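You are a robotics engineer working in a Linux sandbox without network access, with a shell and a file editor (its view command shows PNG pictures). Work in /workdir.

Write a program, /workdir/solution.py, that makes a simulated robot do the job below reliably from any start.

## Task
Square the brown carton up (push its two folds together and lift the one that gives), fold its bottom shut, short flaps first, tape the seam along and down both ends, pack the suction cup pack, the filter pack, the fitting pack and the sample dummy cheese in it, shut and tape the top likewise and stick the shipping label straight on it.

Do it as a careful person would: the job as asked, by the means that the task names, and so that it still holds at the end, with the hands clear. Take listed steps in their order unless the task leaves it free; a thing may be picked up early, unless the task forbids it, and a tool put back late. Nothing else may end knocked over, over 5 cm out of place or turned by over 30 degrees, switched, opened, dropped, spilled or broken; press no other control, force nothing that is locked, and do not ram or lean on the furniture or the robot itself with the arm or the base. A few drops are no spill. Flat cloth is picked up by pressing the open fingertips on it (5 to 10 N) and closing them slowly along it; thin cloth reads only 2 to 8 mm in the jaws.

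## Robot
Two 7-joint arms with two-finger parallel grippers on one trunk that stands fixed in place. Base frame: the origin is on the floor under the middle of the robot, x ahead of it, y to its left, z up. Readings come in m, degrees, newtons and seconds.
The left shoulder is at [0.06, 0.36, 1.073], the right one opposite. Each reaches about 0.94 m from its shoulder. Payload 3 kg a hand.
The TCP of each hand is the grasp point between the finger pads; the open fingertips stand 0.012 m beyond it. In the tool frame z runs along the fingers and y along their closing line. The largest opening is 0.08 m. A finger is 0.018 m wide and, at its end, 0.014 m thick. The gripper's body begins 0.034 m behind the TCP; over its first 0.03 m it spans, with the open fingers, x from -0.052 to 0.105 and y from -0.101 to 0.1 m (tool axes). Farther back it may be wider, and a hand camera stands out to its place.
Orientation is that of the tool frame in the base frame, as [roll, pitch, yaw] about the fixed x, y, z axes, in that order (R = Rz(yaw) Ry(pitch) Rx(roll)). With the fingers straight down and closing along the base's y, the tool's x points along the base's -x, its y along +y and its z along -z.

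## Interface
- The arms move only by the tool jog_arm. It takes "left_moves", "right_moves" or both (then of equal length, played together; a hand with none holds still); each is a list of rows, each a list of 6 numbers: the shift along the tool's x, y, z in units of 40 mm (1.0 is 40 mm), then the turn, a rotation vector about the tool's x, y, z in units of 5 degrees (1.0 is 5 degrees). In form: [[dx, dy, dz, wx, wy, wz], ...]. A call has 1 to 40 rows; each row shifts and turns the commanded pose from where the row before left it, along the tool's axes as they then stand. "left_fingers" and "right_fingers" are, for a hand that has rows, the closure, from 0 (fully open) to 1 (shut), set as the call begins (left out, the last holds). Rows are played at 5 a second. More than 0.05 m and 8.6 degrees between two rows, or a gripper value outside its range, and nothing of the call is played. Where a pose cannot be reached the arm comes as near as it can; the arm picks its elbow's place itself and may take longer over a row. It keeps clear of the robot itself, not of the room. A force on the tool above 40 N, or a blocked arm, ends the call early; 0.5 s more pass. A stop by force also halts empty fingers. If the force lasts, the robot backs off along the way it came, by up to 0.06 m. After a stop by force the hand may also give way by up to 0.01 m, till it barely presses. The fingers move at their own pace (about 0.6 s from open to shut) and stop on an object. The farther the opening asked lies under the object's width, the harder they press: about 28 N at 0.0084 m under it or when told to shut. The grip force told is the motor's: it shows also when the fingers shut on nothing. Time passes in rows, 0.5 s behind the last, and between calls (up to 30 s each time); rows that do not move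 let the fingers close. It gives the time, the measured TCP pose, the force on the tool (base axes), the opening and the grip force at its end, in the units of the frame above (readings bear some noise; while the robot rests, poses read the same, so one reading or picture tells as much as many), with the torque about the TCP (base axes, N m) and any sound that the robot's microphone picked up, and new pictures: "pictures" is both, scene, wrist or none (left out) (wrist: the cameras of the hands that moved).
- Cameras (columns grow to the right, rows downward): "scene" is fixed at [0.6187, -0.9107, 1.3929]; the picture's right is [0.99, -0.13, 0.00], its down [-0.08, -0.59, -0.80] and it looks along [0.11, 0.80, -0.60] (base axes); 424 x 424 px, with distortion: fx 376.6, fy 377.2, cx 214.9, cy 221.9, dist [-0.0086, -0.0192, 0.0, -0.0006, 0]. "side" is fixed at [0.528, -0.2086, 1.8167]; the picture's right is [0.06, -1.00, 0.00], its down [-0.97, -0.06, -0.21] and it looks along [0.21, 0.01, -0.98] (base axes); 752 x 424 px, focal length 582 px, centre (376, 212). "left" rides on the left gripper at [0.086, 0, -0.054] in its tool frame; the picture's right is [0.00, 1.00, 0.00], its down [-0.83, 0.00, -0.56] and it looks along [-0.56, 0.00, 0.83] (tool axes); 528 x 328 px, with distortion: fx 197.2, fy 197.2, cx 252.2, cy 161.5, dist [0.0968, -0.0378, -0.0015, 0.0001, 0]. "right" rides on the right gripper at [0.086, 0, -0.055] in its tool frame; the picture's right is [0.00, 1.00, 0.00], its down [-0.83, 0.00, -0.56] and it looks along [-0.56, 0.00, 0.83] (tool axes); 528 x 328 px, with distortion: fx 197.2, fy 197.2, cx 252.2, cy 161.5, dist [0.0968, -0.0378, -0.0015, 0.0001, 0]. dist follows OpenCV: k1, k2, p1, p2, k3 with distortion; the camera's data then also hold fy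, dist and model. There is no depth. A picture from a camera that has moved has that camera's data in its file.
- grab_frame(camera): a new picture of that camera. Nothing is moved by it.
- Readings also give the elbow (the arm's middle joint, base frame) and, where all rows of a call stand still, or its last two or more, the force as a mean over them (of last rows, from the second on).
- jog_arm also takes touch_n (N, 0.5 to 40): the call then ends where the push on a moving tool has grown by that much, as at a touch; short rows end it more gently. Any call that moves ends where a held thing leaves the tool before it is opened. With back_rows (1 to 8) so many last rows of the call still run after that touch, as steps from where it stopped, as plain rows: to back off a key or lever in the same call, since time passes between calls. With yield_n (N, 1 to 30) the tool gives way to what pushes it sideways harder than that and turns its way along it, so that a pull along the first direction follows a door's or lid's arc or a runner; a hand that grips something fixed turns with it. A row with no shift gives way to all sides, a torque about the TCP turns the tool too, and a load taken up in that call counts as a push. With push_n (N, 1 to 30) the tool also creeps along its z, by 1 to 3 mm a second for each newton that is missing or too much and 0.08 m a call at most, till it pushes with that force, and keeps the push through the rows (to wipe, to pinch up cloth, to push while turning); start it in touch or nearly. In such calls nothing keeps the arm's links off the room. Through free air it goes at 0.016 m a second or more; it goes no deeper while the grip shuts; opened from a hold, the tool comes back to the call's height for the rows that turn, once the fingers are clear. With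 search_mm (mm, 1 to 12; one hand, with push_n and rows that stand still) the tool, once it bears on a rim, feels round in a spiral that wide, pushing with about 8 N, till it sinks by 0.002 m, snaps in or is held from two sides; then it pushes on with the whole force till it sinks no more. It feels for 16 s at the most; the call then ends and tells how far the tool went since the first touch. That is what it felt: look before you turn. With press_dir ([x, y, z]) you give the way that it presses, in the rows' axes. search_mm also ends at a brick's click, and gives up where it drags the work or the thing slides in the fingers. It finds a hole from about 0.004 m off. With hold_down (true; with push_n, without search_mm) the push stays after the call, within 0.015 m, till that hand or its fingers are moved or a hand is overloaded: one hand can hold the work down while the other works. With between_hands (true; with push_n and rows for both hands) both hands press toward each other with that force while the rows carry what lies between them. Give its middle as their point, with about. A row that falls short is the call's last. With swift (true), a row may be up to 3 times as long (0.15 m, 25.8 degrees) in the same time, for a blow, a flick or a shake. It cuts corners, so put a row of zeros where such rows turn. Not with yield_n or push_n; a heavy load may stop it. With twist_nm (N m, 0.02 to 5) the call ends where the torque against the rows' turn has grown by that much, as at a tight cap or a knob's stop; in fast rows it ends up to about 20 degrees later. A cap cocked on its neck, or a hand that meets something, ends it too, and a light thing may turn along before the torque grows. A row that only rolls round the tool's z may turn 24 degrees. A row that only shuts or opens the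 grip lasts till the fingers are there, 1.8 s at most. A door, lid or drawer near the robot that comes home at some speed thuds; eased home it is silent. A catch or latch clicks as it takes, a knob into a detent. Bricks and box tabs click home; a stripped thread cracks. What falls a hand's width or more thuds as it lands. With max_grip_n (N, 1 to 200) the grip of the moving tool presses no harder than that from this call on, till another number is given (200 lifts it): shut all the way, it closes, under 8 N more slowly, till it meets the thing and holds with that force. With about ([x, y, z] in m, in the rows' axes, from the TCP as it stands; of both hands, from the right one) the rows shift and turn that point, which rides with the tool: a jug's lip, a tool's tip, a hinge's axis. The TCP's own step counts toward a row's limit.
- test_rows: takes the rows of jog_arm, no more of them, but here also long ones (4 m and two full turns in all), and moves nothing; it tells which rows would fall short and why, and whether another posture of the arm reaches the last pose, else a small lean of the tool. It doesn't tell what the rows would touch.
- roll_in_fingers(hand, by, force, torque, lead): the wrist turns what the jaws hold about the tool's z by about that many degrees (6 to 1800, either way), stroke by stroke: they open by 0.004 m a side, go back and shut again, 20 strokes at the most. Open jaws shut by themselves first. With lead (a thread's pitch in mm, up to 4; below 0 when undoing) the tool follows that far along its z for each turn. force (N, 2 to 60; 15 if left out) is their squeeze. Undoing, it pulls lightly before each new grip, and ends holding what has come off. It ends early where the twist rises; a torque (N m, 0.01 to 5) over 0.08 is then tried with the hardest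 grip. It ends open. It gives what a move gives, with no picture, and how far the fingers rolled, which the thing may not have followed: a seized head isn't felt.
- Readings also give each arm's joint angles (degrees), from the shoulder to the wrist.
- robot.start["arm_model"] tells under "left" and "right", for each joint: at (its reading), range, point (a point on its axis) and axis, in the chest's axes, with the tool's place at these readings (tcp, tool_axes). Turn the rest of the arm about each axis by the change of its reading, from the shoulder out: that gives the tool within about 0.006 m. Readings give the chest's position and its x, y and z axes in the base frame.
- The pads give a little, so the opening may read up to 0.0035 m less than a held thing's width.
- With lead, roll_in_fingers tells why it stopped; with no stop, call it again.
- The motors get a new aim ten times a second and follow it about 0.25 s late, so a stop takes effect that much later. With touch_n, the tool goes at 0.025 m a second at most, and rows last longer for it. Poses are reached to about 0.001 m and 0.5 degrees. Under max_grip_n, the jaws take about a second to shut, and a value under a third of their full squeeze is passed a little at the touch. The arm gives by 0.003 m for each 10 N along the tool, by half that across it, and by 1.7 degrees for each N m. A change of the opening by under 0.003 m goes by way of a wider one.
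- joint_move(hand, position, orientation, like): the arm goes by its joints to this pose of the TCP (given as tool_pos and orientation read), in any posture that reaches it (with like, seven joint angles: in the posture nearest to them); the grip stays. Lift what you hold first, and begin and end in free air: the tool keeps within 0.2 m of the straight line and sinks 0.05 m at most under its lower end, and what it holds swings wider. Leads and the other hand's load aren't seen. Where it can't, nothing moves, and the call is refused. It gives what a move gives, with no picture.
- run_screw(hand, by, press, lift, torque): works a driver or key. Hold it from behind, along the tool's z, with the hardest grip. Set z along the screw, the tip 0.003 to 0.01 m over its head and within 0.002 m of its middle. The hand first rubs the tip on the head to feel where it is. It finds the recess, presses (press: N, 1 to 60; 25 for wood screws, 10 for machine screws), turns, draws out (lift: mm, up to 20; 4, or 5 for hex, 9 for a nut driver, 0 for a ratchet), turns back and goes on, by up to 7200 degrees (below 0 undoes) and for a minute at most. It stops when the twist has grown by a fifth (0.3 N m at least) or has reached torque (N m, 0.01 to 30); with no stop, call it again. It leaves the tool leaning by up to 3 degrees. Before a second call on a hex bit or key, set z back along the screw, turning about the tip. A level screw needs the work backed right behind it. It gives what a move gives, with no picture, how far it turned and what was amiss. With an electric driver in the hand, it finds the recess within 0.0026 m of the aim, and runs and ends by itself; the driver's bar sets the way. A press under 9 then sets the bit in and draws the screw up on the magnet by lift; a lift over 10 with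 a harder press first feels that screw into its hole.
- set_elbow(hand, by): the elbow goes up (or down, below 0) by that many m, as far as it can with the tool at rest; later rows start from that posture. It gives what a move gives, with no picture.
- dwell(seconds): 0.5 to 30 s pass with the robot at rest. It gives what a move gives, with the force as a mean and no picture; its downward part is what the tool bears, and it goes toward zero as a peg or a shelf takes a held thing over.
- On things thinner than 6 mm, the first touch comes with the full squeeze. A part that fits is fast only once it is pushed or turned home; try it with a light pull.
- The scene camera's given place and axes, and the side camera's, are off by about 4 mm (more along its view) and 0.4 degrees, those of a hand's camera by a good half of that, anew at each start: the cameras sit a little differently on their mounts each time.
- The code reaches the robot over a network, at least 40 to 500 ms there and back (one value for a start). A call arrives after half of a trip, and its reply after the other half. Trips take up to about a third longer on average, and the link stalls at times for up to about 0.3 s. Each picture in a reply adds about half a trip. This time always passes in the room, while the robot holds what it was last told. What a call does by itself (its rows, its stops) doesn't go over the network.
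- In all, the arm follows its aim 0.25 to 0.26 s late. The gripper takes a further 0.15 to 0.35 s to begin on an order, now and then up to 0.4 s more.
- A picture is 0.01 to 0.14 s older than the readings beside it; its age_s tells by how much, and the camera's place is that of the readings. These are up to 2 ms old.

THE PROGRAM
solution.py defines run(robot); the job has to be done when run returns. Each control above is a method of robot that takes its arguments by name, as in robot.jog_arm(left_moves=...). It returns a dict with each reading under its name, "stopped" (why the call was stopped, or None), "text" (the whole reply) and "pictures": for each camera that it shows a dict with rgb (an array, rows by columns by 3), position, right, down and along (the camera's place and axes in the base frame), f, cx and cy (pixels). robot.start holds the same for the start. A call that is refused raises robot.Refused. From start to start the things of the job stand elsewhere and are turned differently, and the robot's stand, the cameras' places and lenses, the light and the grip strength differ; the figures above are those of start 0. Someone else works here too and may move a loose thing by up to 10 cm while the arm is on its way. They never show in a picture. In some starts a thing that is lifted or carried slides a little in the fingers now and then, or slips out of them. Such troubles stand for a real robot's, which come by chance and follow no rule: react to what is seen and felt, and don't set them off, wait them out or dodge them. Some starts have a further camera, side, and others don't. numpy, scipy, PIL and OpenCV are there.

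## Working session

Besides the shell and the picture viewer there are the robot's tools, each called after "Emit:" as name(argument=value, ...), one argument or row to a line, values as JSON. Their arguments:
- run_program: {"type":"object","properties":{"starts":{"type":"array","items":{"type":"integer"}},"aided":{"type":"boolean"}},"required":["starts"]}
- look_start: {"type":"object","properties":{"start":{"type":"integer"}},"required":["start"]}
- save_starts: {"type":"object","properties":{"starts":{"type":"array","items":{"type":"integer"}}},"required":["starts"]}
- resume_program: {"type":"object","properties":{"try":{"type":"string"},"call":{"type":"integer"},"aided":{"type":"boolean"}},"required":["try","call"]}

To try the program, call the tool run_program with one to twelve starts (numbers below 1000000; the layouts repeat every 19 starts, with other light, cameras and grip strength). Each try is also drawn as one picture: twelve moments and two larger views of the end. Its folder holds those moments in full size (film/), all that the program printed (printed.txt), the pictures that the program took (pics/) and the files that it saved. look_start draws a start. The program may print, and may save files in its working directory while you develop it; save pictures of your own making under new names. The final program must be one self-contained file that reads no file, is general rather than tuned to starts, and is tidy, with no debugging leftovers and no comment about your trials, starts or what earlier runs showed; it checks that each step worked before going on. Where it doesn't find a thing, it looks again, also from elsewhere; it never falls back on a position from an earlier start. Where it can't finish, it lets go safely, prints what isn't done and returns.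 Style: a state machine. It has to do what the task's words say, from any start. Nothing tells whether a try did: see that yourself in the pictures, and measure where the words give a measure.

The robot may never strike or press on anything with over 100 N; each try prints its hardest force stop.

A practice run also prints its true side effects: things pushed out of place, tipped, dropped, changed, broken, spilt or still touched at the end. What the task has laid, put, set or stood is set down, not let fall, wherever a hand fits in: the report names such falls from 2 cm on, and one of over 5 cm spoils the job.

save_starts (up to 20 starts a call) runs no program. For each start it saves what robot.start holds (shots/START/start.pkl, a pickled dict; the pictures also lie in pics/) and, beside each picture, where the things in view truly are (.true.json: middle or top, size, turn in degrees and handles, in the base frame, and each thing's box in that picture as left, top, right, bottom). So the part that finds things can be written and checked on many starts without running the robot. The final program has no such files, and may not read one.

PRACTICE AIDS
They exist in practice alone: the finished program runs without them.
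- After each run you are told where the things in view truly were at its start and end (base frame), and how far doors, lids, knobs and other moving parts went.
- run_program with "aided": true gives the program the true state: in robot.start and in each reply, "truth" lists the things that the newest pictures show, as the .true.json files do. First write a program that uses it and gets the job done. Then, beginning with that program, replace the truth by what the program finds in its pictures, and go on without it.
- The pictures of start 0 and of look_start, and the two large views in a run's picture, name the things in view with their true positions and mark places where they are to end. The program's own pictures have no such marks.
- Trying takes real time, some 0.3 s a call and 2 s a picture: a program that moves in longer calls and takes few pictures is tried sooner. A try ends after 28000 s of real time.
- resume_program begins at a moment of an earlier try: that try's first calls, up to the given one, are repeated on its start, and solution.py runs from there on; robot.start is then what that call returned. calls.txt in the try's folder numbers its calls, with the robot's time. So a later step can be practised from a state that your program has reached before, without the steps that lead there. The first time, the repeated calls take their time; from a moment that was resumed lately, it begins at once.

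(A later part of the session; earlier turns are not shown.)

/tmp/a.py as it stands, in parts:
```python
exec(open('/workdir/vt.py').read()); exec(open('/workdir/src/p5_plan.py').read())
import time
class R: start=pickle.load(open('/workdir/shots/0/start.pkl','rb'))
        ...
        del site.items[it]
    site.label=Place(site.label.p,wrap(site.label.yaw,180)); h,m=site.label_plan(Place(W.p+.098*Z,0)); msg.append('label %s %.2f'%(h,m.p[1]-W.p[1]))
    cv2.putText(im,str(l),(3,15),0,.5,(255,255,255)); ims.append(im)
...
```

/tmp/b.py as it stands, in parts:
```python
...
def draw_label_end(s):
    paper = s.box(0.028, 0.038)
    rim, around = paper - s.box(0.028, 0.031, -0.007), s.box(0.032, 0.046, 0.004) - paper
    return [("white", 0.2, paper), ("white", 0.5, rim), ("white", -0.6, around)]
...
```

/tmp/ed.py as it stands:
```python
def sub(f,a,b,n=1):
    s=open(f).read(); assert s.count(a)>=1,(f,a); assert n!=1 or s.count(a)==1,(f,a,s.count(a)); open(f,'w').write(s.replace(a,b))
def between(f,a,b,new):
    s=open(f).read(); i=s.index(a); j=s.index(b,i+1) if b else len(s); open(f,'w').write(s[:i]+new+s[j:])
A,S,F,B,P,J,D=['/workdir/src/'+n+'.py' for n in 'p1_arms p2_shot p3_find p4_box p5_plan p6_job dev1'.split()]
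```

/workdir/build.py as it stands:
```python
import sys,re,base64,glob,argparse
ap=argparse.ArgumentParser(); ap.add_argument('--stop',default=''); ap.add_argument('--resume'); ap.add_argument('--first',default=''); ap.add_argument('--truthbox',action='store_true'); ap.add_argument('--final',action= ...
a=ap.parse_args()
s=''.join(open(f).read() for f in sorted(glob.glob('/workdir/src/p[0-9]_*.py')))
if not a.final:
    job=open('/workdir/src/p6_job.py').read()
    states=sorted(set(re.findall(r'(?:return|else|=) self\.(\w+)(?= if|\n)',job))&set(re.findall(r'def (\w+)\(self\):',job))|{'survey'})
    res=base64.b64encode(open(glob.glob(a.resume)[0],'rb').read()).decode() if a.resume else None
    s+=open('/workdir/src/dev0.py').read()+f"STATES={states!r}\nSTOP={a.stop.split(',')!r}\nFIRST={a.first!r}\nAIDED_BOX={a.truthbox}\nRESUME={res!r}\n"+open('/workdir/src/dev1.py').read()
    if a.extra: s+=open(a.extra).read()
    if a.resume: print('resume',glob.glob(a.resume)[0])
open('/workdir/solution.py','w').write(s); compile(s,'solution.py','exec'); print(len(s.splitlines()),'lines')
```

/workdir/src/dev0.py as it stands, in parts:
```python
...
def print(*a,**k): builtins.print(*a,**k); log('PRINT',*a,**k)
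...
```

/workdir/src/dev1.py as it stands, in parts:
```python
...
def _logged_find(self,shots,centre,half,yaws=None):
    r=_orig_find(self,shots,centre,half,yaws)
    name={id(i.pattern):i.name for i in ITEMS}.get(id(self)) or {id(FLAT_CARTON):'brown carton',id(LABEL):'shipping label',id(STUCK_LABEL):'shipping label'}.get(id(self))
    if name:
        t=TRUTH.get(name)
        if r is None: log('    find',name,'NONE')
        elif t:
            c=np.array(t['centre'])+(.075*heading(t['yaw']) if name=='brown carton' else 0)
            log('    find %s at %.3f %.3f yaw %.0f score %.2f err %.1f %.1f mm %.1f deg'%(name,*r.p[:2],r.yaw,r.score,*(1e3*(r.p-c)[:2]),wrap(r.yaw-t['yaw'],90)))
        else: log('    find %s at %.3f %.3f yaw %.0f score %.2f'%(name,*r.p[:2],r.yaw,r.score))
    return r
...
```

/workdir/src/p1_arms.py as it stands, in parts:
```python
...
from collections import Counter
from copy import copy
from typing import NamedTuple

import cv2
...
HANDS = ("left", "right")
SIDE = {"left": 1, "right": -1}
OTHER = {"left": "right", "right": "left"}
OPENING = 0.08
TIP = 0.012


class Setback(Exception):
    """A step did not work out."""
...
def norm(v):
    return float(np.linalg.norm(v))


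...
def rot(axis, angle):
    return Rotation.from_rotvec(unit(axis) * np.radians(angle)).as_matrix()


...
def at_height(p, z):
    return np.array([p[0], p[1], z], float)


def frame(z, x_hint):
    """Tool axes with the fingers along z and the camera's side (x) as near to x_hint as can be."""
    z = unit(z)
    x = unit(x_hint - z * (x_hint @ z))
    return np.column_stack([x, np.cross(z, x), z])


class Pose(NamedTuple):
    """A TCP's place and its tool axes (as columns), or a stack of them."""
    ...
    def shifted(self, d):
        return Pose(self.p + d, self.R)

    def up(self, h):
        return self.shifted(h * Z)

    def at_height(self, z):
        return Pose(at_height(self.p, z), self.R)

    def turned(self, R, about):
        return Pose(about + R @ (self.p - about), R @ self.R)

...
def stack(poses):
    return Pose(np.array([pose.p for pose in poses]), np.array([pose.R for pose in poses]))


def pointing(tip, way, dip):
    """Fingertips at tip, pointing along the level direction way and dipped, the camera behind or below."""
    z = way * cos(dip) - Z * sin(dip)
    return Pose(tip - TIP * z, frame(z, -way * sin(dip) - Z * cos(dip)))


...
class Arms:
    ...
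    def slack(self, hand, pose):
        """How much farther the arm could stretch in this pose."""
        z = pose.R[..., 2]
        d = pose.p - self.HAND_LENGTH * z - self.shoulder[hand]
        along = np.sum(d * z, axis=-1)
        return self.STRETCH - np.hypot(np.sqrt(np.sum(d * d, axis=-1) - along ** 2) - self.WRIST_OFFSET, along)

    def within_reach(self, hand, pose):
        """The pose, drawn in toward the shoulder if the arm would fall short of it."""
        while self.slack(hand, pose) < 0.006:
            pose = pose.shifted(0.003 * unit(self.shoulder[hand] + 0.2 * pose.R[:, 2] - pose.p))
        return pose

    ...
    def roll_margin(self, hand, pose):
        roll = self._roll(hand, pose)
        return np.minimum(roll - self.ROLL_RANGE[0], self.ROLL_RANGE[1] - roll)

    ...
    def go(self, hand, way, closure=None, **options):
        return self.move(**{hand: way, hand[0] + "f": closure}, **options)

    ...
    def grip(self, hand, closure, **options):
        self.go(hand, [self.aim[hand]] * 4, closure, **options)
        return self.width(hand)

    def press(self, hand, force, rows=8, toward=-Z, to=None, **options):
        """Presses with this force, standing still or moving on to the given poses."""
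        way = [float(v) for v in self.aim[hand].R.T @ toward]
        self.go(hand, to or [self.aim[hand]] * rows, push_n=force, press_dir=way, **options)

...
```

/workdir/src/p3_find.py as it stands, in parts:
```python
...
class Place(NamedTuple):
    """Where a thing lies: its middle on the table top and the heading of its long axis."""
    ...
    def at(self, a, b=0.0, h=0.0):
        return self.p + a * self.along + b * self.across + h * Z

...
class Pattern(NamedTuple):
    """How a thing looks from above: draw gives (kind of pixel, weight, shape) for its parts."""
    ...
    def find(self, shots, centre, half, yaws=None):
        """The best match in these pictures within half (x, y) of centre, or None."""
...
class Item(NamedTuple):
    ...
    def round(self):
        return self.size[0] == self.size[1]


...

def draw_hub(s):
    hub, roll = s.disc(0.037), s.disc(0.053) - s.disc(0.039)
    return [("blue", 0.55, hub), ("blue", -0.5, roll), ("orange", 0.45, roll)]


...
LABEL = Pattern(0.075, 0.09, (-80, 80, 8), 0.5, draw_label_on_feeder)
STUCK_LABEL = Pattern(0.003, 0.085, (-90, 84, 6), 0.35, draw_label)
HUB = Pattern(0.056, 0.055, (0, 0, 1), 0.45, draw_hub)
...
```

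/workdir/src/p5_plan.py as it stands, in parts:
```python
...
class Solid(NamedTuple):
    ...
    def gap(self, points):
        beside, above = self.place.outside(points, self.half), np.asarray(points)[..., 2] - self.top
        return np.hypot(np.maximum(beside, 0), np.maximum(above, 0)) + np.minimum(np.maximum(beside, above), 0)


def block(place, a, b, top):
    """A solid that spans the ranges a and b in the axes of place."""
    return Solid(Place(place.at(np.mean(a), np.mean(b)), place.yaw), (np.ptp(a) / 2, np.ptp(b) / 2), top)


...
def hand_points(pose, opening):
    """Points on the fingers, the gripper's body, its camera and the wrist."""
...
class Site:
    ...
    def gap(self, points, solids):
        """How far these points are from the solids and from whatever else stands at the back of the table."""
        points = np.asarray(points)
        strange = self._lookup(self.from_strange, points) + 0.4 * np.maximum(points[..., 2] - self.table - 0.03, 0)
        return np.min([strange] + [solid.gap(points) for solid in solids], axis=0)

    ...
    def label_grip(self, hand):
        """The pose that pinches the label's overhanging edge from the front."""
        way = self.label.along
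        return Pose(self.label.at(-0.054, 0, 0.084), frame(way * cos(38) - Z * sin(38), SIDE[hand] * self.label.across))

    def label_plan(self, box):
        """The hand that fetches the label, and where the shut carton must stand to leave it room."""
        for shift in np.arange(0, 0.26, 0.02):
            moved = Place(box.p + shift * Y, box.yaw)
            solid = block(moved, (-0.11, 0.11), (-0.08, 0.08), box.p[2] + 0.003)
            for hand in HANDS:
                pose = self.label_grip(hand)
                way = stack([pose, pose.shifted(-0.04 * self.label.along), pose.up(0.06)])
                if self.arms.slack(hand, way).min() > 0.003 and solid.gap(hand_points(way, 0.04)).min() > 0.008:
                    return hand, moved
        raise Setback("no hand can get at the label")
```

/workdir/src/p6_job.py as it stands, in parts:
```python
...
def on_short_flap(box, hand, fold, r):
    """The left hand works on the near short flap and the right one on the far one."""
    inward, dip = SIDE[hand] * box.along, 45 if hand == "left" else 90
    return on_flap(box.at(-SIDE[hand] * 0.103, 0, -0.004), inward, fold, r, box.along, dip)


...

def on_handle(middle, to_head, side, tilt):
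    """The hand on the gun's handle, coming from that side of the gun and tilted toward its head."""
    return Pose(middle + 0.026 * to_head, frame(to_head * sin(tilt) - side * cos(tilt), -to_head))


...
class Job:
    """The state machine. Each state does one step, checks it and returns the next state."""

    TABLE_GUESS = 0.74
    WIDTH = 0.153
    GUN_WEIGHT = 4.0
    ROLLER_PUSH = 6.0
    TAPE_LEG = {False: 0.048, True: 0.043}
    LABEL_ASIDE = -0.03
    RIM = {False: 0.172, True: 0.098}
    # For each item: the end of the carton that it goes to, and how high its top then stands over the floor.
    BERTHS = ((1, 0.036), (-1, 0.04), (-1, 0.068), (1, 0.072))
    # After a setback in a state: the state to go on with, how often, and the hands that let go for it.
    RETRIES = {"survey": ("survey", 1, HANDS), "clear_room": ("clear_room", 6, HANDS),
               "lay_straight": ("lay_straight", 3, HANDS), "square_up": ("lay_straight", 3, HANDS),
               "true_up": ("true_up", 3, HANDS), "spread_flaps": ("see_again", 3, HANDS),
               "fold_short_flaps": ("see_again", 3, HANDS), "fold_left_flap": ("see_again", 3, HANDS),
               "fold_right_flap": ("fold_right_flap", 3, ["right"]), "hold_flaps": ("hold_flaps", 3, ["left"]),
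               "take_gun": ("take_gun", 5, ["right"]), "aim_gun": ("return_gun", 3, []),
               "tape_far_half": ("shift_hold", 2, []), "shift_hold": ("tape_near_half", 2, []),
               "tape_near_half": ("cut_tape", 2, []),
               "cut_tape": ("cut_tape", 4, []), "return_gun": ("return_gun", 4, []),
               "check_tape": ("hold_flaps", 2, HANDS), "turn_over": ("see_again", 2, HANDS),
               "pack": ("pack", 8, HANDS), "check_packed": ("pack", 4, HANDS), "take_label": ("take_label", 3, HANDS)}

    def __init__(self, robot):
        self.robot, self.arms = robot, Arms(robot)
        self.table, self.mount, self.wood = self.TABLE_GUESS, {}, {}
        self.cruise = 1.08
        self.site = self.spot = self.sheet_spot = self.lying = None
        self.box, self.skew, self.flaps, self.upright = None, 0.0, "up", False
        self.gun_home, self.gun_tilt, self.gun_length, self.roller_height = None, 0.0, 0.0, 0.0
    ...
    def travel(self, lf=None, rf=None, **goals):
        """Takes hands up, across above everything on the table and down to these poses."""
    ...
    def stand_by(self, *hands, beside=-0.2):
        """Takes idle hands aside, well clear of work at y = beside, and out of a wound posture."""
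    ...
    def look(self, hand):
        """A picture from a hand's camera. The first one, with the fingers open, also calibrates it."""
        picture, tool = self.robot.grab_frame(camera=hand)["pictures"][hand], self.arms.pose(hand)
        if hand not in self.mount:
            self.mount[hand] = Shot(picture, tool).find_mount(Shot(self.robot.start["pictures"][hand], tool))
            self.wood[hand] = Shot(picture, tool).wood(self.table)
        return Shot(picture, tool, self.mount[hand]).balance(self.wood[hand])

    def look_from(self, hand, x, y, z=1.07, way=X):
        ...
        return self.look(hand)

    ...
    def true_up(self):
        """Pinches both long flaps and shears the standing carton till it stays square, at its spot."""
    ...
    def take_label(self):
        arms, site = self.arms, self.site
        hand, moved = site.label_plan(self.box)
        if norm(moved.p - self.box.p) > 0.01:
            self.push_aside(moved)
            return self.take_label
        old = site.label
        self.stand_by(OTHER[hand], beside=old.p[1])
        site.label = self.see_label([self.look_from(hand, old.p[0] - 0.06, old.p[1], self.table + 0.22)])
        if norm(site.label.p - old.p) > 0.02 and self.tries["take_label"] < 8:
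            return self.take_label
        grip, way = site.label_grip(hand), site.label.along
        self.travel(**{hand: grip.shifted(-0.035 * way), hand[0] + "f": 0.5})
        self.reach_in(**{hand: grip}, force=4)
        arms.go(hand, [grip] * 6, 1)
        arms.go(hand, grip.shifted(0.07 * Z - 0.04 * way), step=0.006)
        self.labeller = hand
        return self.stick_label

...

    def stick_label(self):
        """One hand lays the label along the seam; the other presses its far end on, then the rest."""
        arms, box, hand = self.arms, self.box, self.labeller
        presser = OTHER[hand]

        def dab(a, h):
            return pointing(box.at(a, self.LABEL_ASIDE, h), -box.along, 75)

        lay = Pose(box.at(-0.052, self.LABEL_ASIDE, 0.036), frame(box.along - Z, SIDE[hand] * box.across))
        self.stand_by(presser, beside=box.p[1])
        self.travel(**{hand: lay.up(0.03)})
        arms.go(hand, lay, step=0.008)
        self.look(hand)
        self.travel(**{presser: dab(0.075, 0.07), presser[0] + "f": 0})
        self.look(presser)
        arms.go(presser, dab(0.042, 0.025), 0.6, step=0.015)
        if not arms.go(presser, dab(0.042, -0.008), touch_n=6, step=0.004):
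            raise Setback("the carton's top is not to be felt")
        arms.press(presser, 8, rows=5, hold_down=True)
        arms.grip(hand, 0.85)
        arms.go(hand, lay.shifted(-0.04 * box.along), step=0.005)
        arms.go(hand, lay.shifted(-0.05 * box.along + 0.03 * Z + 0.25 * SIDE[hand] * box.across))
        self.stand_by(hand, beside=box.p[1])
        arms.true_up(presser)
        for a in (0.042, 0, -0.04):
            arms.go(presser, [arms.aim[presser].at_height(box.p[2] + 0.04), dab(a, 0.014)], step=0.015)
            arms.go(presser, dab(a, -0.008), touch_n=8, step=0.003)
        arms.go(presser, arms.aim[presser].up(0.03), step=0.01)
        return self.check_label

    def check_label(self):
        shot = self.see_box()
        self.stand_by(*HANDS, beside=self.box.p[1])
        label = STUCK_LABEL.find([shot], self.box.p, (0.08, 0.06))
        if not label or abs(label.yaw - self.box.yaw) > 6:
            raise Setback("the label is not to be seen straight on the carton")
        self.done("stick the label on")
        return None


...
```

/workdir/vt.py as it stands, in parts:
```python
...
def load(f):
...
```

View /workdir/v/a.png

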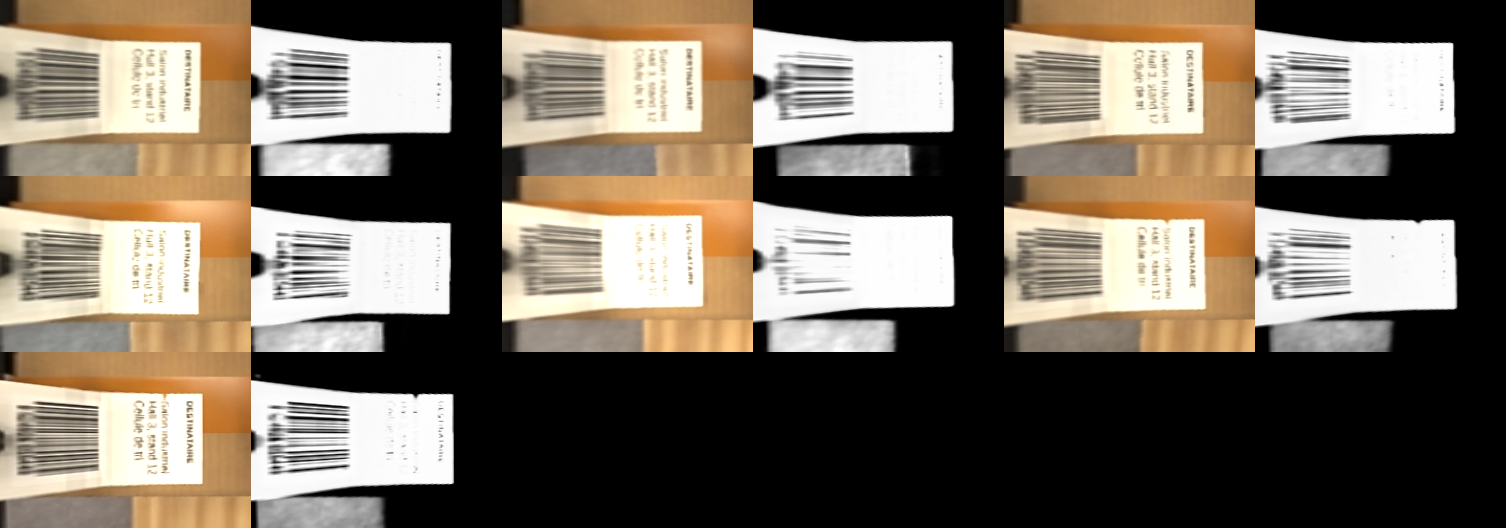

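```bash
cd /workdir; python3 - <<'E'
exec(open('/tmp/ed.py').read())
sub(F,'''def draw_hub(s):''','''def draw_label_end(s):
    paper = s.box(0.028, 0.038)
    margin, around = paper - s.box(0.028, 0.031, -0.007), s.box(0.032, 0.046, 0.004) - paper
    return [("white", 0.2, paper), ("white", 0.5, margin), ("white", -0.6, around)]


def draw_hub(s):''')
sub(F,'''STUCK_LABEL =''','''LABEL_END = Pattern(0.008, 0.065, (-32, 32, 4), 0.33, draw_label_end)
STUCK_LABEL =''')
sub(J,'''        self.labeller = hand
        return self.stick_label''','''        self.labeller = hand
        return self.lay_label''')
between(J,'    def stick_label','    def check_label','''    def dab(self, a, h):
        """The pose in which the free hand presses on the label; the left one leans to get that far."""
        pose = pointing(self.box.at(a, self.LABEL_ASIDE, h), -self.box.along, 75)
        return pose if self.labeller == "left" else pose.turned(rot(self.box.along, -22), pose.tip).up(0.005)

    def lay_label(self):
        """One hand lays the label's free end on the carton, and the other one's camera sees that it is straight."""
        arms, box, hand = self.arms, self.box, self.labeller
        presser, goal = OTHER[hand], box.at(0.031, self.LABEL_ASIDE)
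        lay = Pose(box.at(-0.052, self.LABEL_ASIDE, 0.036), frame(box.along - Z, SIDE[hand] * box.across))
        self.stand_by(presser, beside=box.p[1])
        self.travel(**{hand: lay.up(0.03)})
        arms.go(hand, lay, step=0.008)
        self.travel(**{presser: self.dab(0.07, 0.065), presser[0] + "f": 0})
        for _ in range(3):
            end = LABEL_END.find([self.look(presser)], goal, (0.04, 0.04))
            if end is None:
                shot = self.look_from(presser, *self.site.label.at(-0.08)[:2], self.table + 0.24)
                if LABEL.find([shot], self.site.label.p, (0.03, 0.03)):
                    raise Setback("the label has stayed on its feeder")
                self.travel(**{presser: self.dab(0.07, 0.065)})
            if end is None or abs(end.yaw - box.yaw) < 3.5 and norm(end.p - goal) < 0.007:
                break
            better = lay.turned(rot(Z, box.yaw - end.yaw), end.p).shifted(goal - end.p)
            arms.go(hand, [lay.up(0.025), better.up(0.025), better], step=0.008, turn=4)
            lay = better
        return self.press_label

    def press_label(self):
        """The free hand presses the label's end on, the other one lets go, and the rest is pressed on."""
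        arms, box, hand, dab = self.arms, self.box, self.labeller, self.dab
        presser, lay = OTHER[hand], arms.aim[hand]
        arms.go(presser, dab(0.042, 0.025), 0.6 if hand == "left" else 0.95, step=0.015)
        if not arms.go(presser, dab(0.042, -0.01), touch_n=6, step=0.004):
            raise Setback("the carton's top is not to be felt")
        arms.press(presser, 8, rows=5, hold_down=True)
        arms.grip(hand, 0.85)
        arms.go(hand, lay.shifted(-0.04 * box.along), step=0.005)
        arms.go(hand, lay.shifted(-0.05 * box.along + 0.03 * Z + 0.25 * SIDE[hand] * box.across))
        self.stand_by(hand, beside=box.p[1])
        arms.true_up(presser)
        for a in (0.042, 0, -0.04):
            arms.go(presser, [arms.aim[presser].at_height(box.p[2] + 0.04), dab(a, 0.014)], step=0.015)
            arms.go(presser, dab(a, -0.01), touch_n=8, step=0.003)
        arms.go(presser, arms.aim[presser].up(0.03), step=0.01)
        return self.check_label

''')
sub(J,'''"take_label": ("take_label", 3, HANDS)}''','''"take_label": ("take_label", 3, HANDS),
               "lay_label": ("take_label", 2, HANDS), "press_label": ("check_label", 1, HANDS)}''')
sub(D,"id(STUCK_LABEL):'shipping label'}","id(STUCK_LABEL):'shipping label',id(LABEL_END):'label end'}")
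E
python3 build.py; python3 - < /tmp/lint.py; python3 - <<'E'
exec(open('/workdir/vt.py').read()); exec(open('/workdir/src/p5_plan.py').read()); exec(open('/workdir/src/p6_job.py').read())
class R: start=pickle.load(open('/workdir/shots/0/start.pkl','rb'))
j=Job(R); j.labeller='right'
for y in(-0.02,-0.05,-0.08):
    j.box=Place(np.array([.695,y,.838]),0); print([round(float(j.arms.slack('left',j.dab(*q))),3) for q in((.07,.065),(.042,-.01))], j.arms.slack('left',j.dab(.07,.065).at_height(.98)),j.arms.roll_margin('left',j.dab(.07,.065)))
for z in(.838,.912):
  for y in(-.25,-.19):
    b=Place(np.array([.695,y,z]),0)
    print([round(float(j.arms.slack('left',on_short_flap(b,'left',*s))),3) for s in((-15,.052),(118,.032))],j.arms.slack('left',on_short_flap(b,'left',-15,.052).at_height(1.05)),[round(float(j.arms.roll_margin('right',pointing(b.at(0.095*e,0,0.04),-e*b.along,90)))) for e in(-1,1)],j.arms.slack('right',pointing(b.at(0.095,0,0.1),-b.along,90)))
E
```

```text
2020 lines
never used __getattr__
[-0.032, -0.006] -0.03797641023364673 55.87559151528933
[-0.044, -0.019] -0.04995866316410613 57.66982709132273
[-0.057, -0.032] -0.06284147352390235 59.39751057342468
[0.087, 0.049] 0.08205154043347884 [107, 38] 0.055977769378242725
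[0.137, 0.096] 0.1320353473831669 [102, 42] 0.04478356667282413
[0.09, 0.057] 0.08205154043347884 [107, 38] 0.042147503498011885
[0.14, 0.105] 0.1320353473831669 [102, 42] 0.03118066353706006
```

```bash
cd /workdir; python3 - <<'E'
exec(open('/tmp/ed.py').read())
between(J,'    def dab(self','    def lay_label','')
sub(J,'''def on_handle(''','''def on_label(box, hand, a, h):
    """Fingertips over the label's place on the shut carton; the left hand leans to get that far."""
    pose = pointing(box.at(a, LABEL_ASIDE, h), -box.along, 75)
    return pose if hand == "right" else pose.turned(rot(box.along, -25), pose.tip).up(0.005)


def on_handle(''')
sub(J,'    LABEL_ASIDE = -0.03\n','')
sub(J,'self.LABEL_ASIDE','LABEL_ASIDE',0)
sub(A,'TIP = 0.012\n','TIP = 0.012\nLABEL_ASIDE = -0.03\n')
sub(J,'''        presser, goal = OTHER[hand], box.at(0.031, LABEL_ASIDE)
''','''        presser, goal = OTHER[hand], box.at(0.031, LABEL_ASIDE)
        view = on_label(box, presser, 0.07, 0.065)
''')
sub(J,'''self.travel(**{presser: self.dab(0.07, 0.065), presser[0] + "f": 0})''','''self.travel(**{presser: arms.within_reach(presser, view), presser[0] + "f": 0})''')
sub(J,'''self.travel(**{presser: self.dab(0.07, 0.065)})''','''self.travel(**{presser: arms.within_reach(presser, view)})''')
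sub(J,'''        arms, box, hand, dab = self.arms, self.box, self.labeller, self.dab
        presser, lay = OTHER[hand], arms.aim[hand]
''','''        arms, box, hand = self.arms, self.box, self.labeller
        presser, lay = OTHER[hand], arms.aim[hand]
        dab = partial(on_label, box, presser)
''')
sub(A,'from copy import copy\n','from copy import copy\nfrom functools import partial\n')
between(P,'    def label_plan',None,'''    def label_plan(self, box, spare):
        """The hand that fetches the label, and where the shut carton must stand so that both hands get at it."""
        for shift in np.arange(0, 0.34, 0.02):
            moved = Place(box.p + shift * Y, box.yaw)
            solid = block(moved, (-0.11, 0.11), (-0.08, 0.08), box.p[2] + 0.003)
            for hand in HANDS:
                pose, presser = self.label_grip(hand), OTHER[hand]
                way = stack([pose, pose.shifted(-0.04 * self.label.along), pose.up(0.06)])
                if (self.arms.slack(hand, way).min() > 0.003 and solid.gap(hand_points(way, 0.04)).min() > 0.008
                        and self.arms.slack(presser, on_label(moved, presser, 0.042, 0.025)) > spare):
                    return hand, moved
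        raise Setback("no hand can get at the label")
''')
sub(J,'site.label_plan(self.box)','site.label_plan(self.box, 0.018 if self.tries["take_label"] == 1 else 0.004)')
E
python3 build.py; python3 - < /tmp/lint.py; sed -i 's/label_plan(Place(W.p+.098\*Z,0))/label_plan(Place(W.p+.098*Z,0),.018)/; s#^import time#import time; exec(open("/workdir/src/p6_job.py").read())#' /tmp/a.py; LS='[10,6]' python3 - < /tmp/a.py
```

```text
2025 lines
never used __getattr__
10 edge 0.545 W [ 0.69 -0.22] Sq [ 0.655 -0.28 ] min gap 0.069 fil:l0 | suc:l17 fit:l0 sam:l0 label right 0.24 t6
6 edge 0.520 W [ 0.68 -0.25] Sq [ 0.645 -0.28 ] min gap 0.011 suc:l0 fit:l21D | fit:l9 sam:l0 label left 0.00 t11
```

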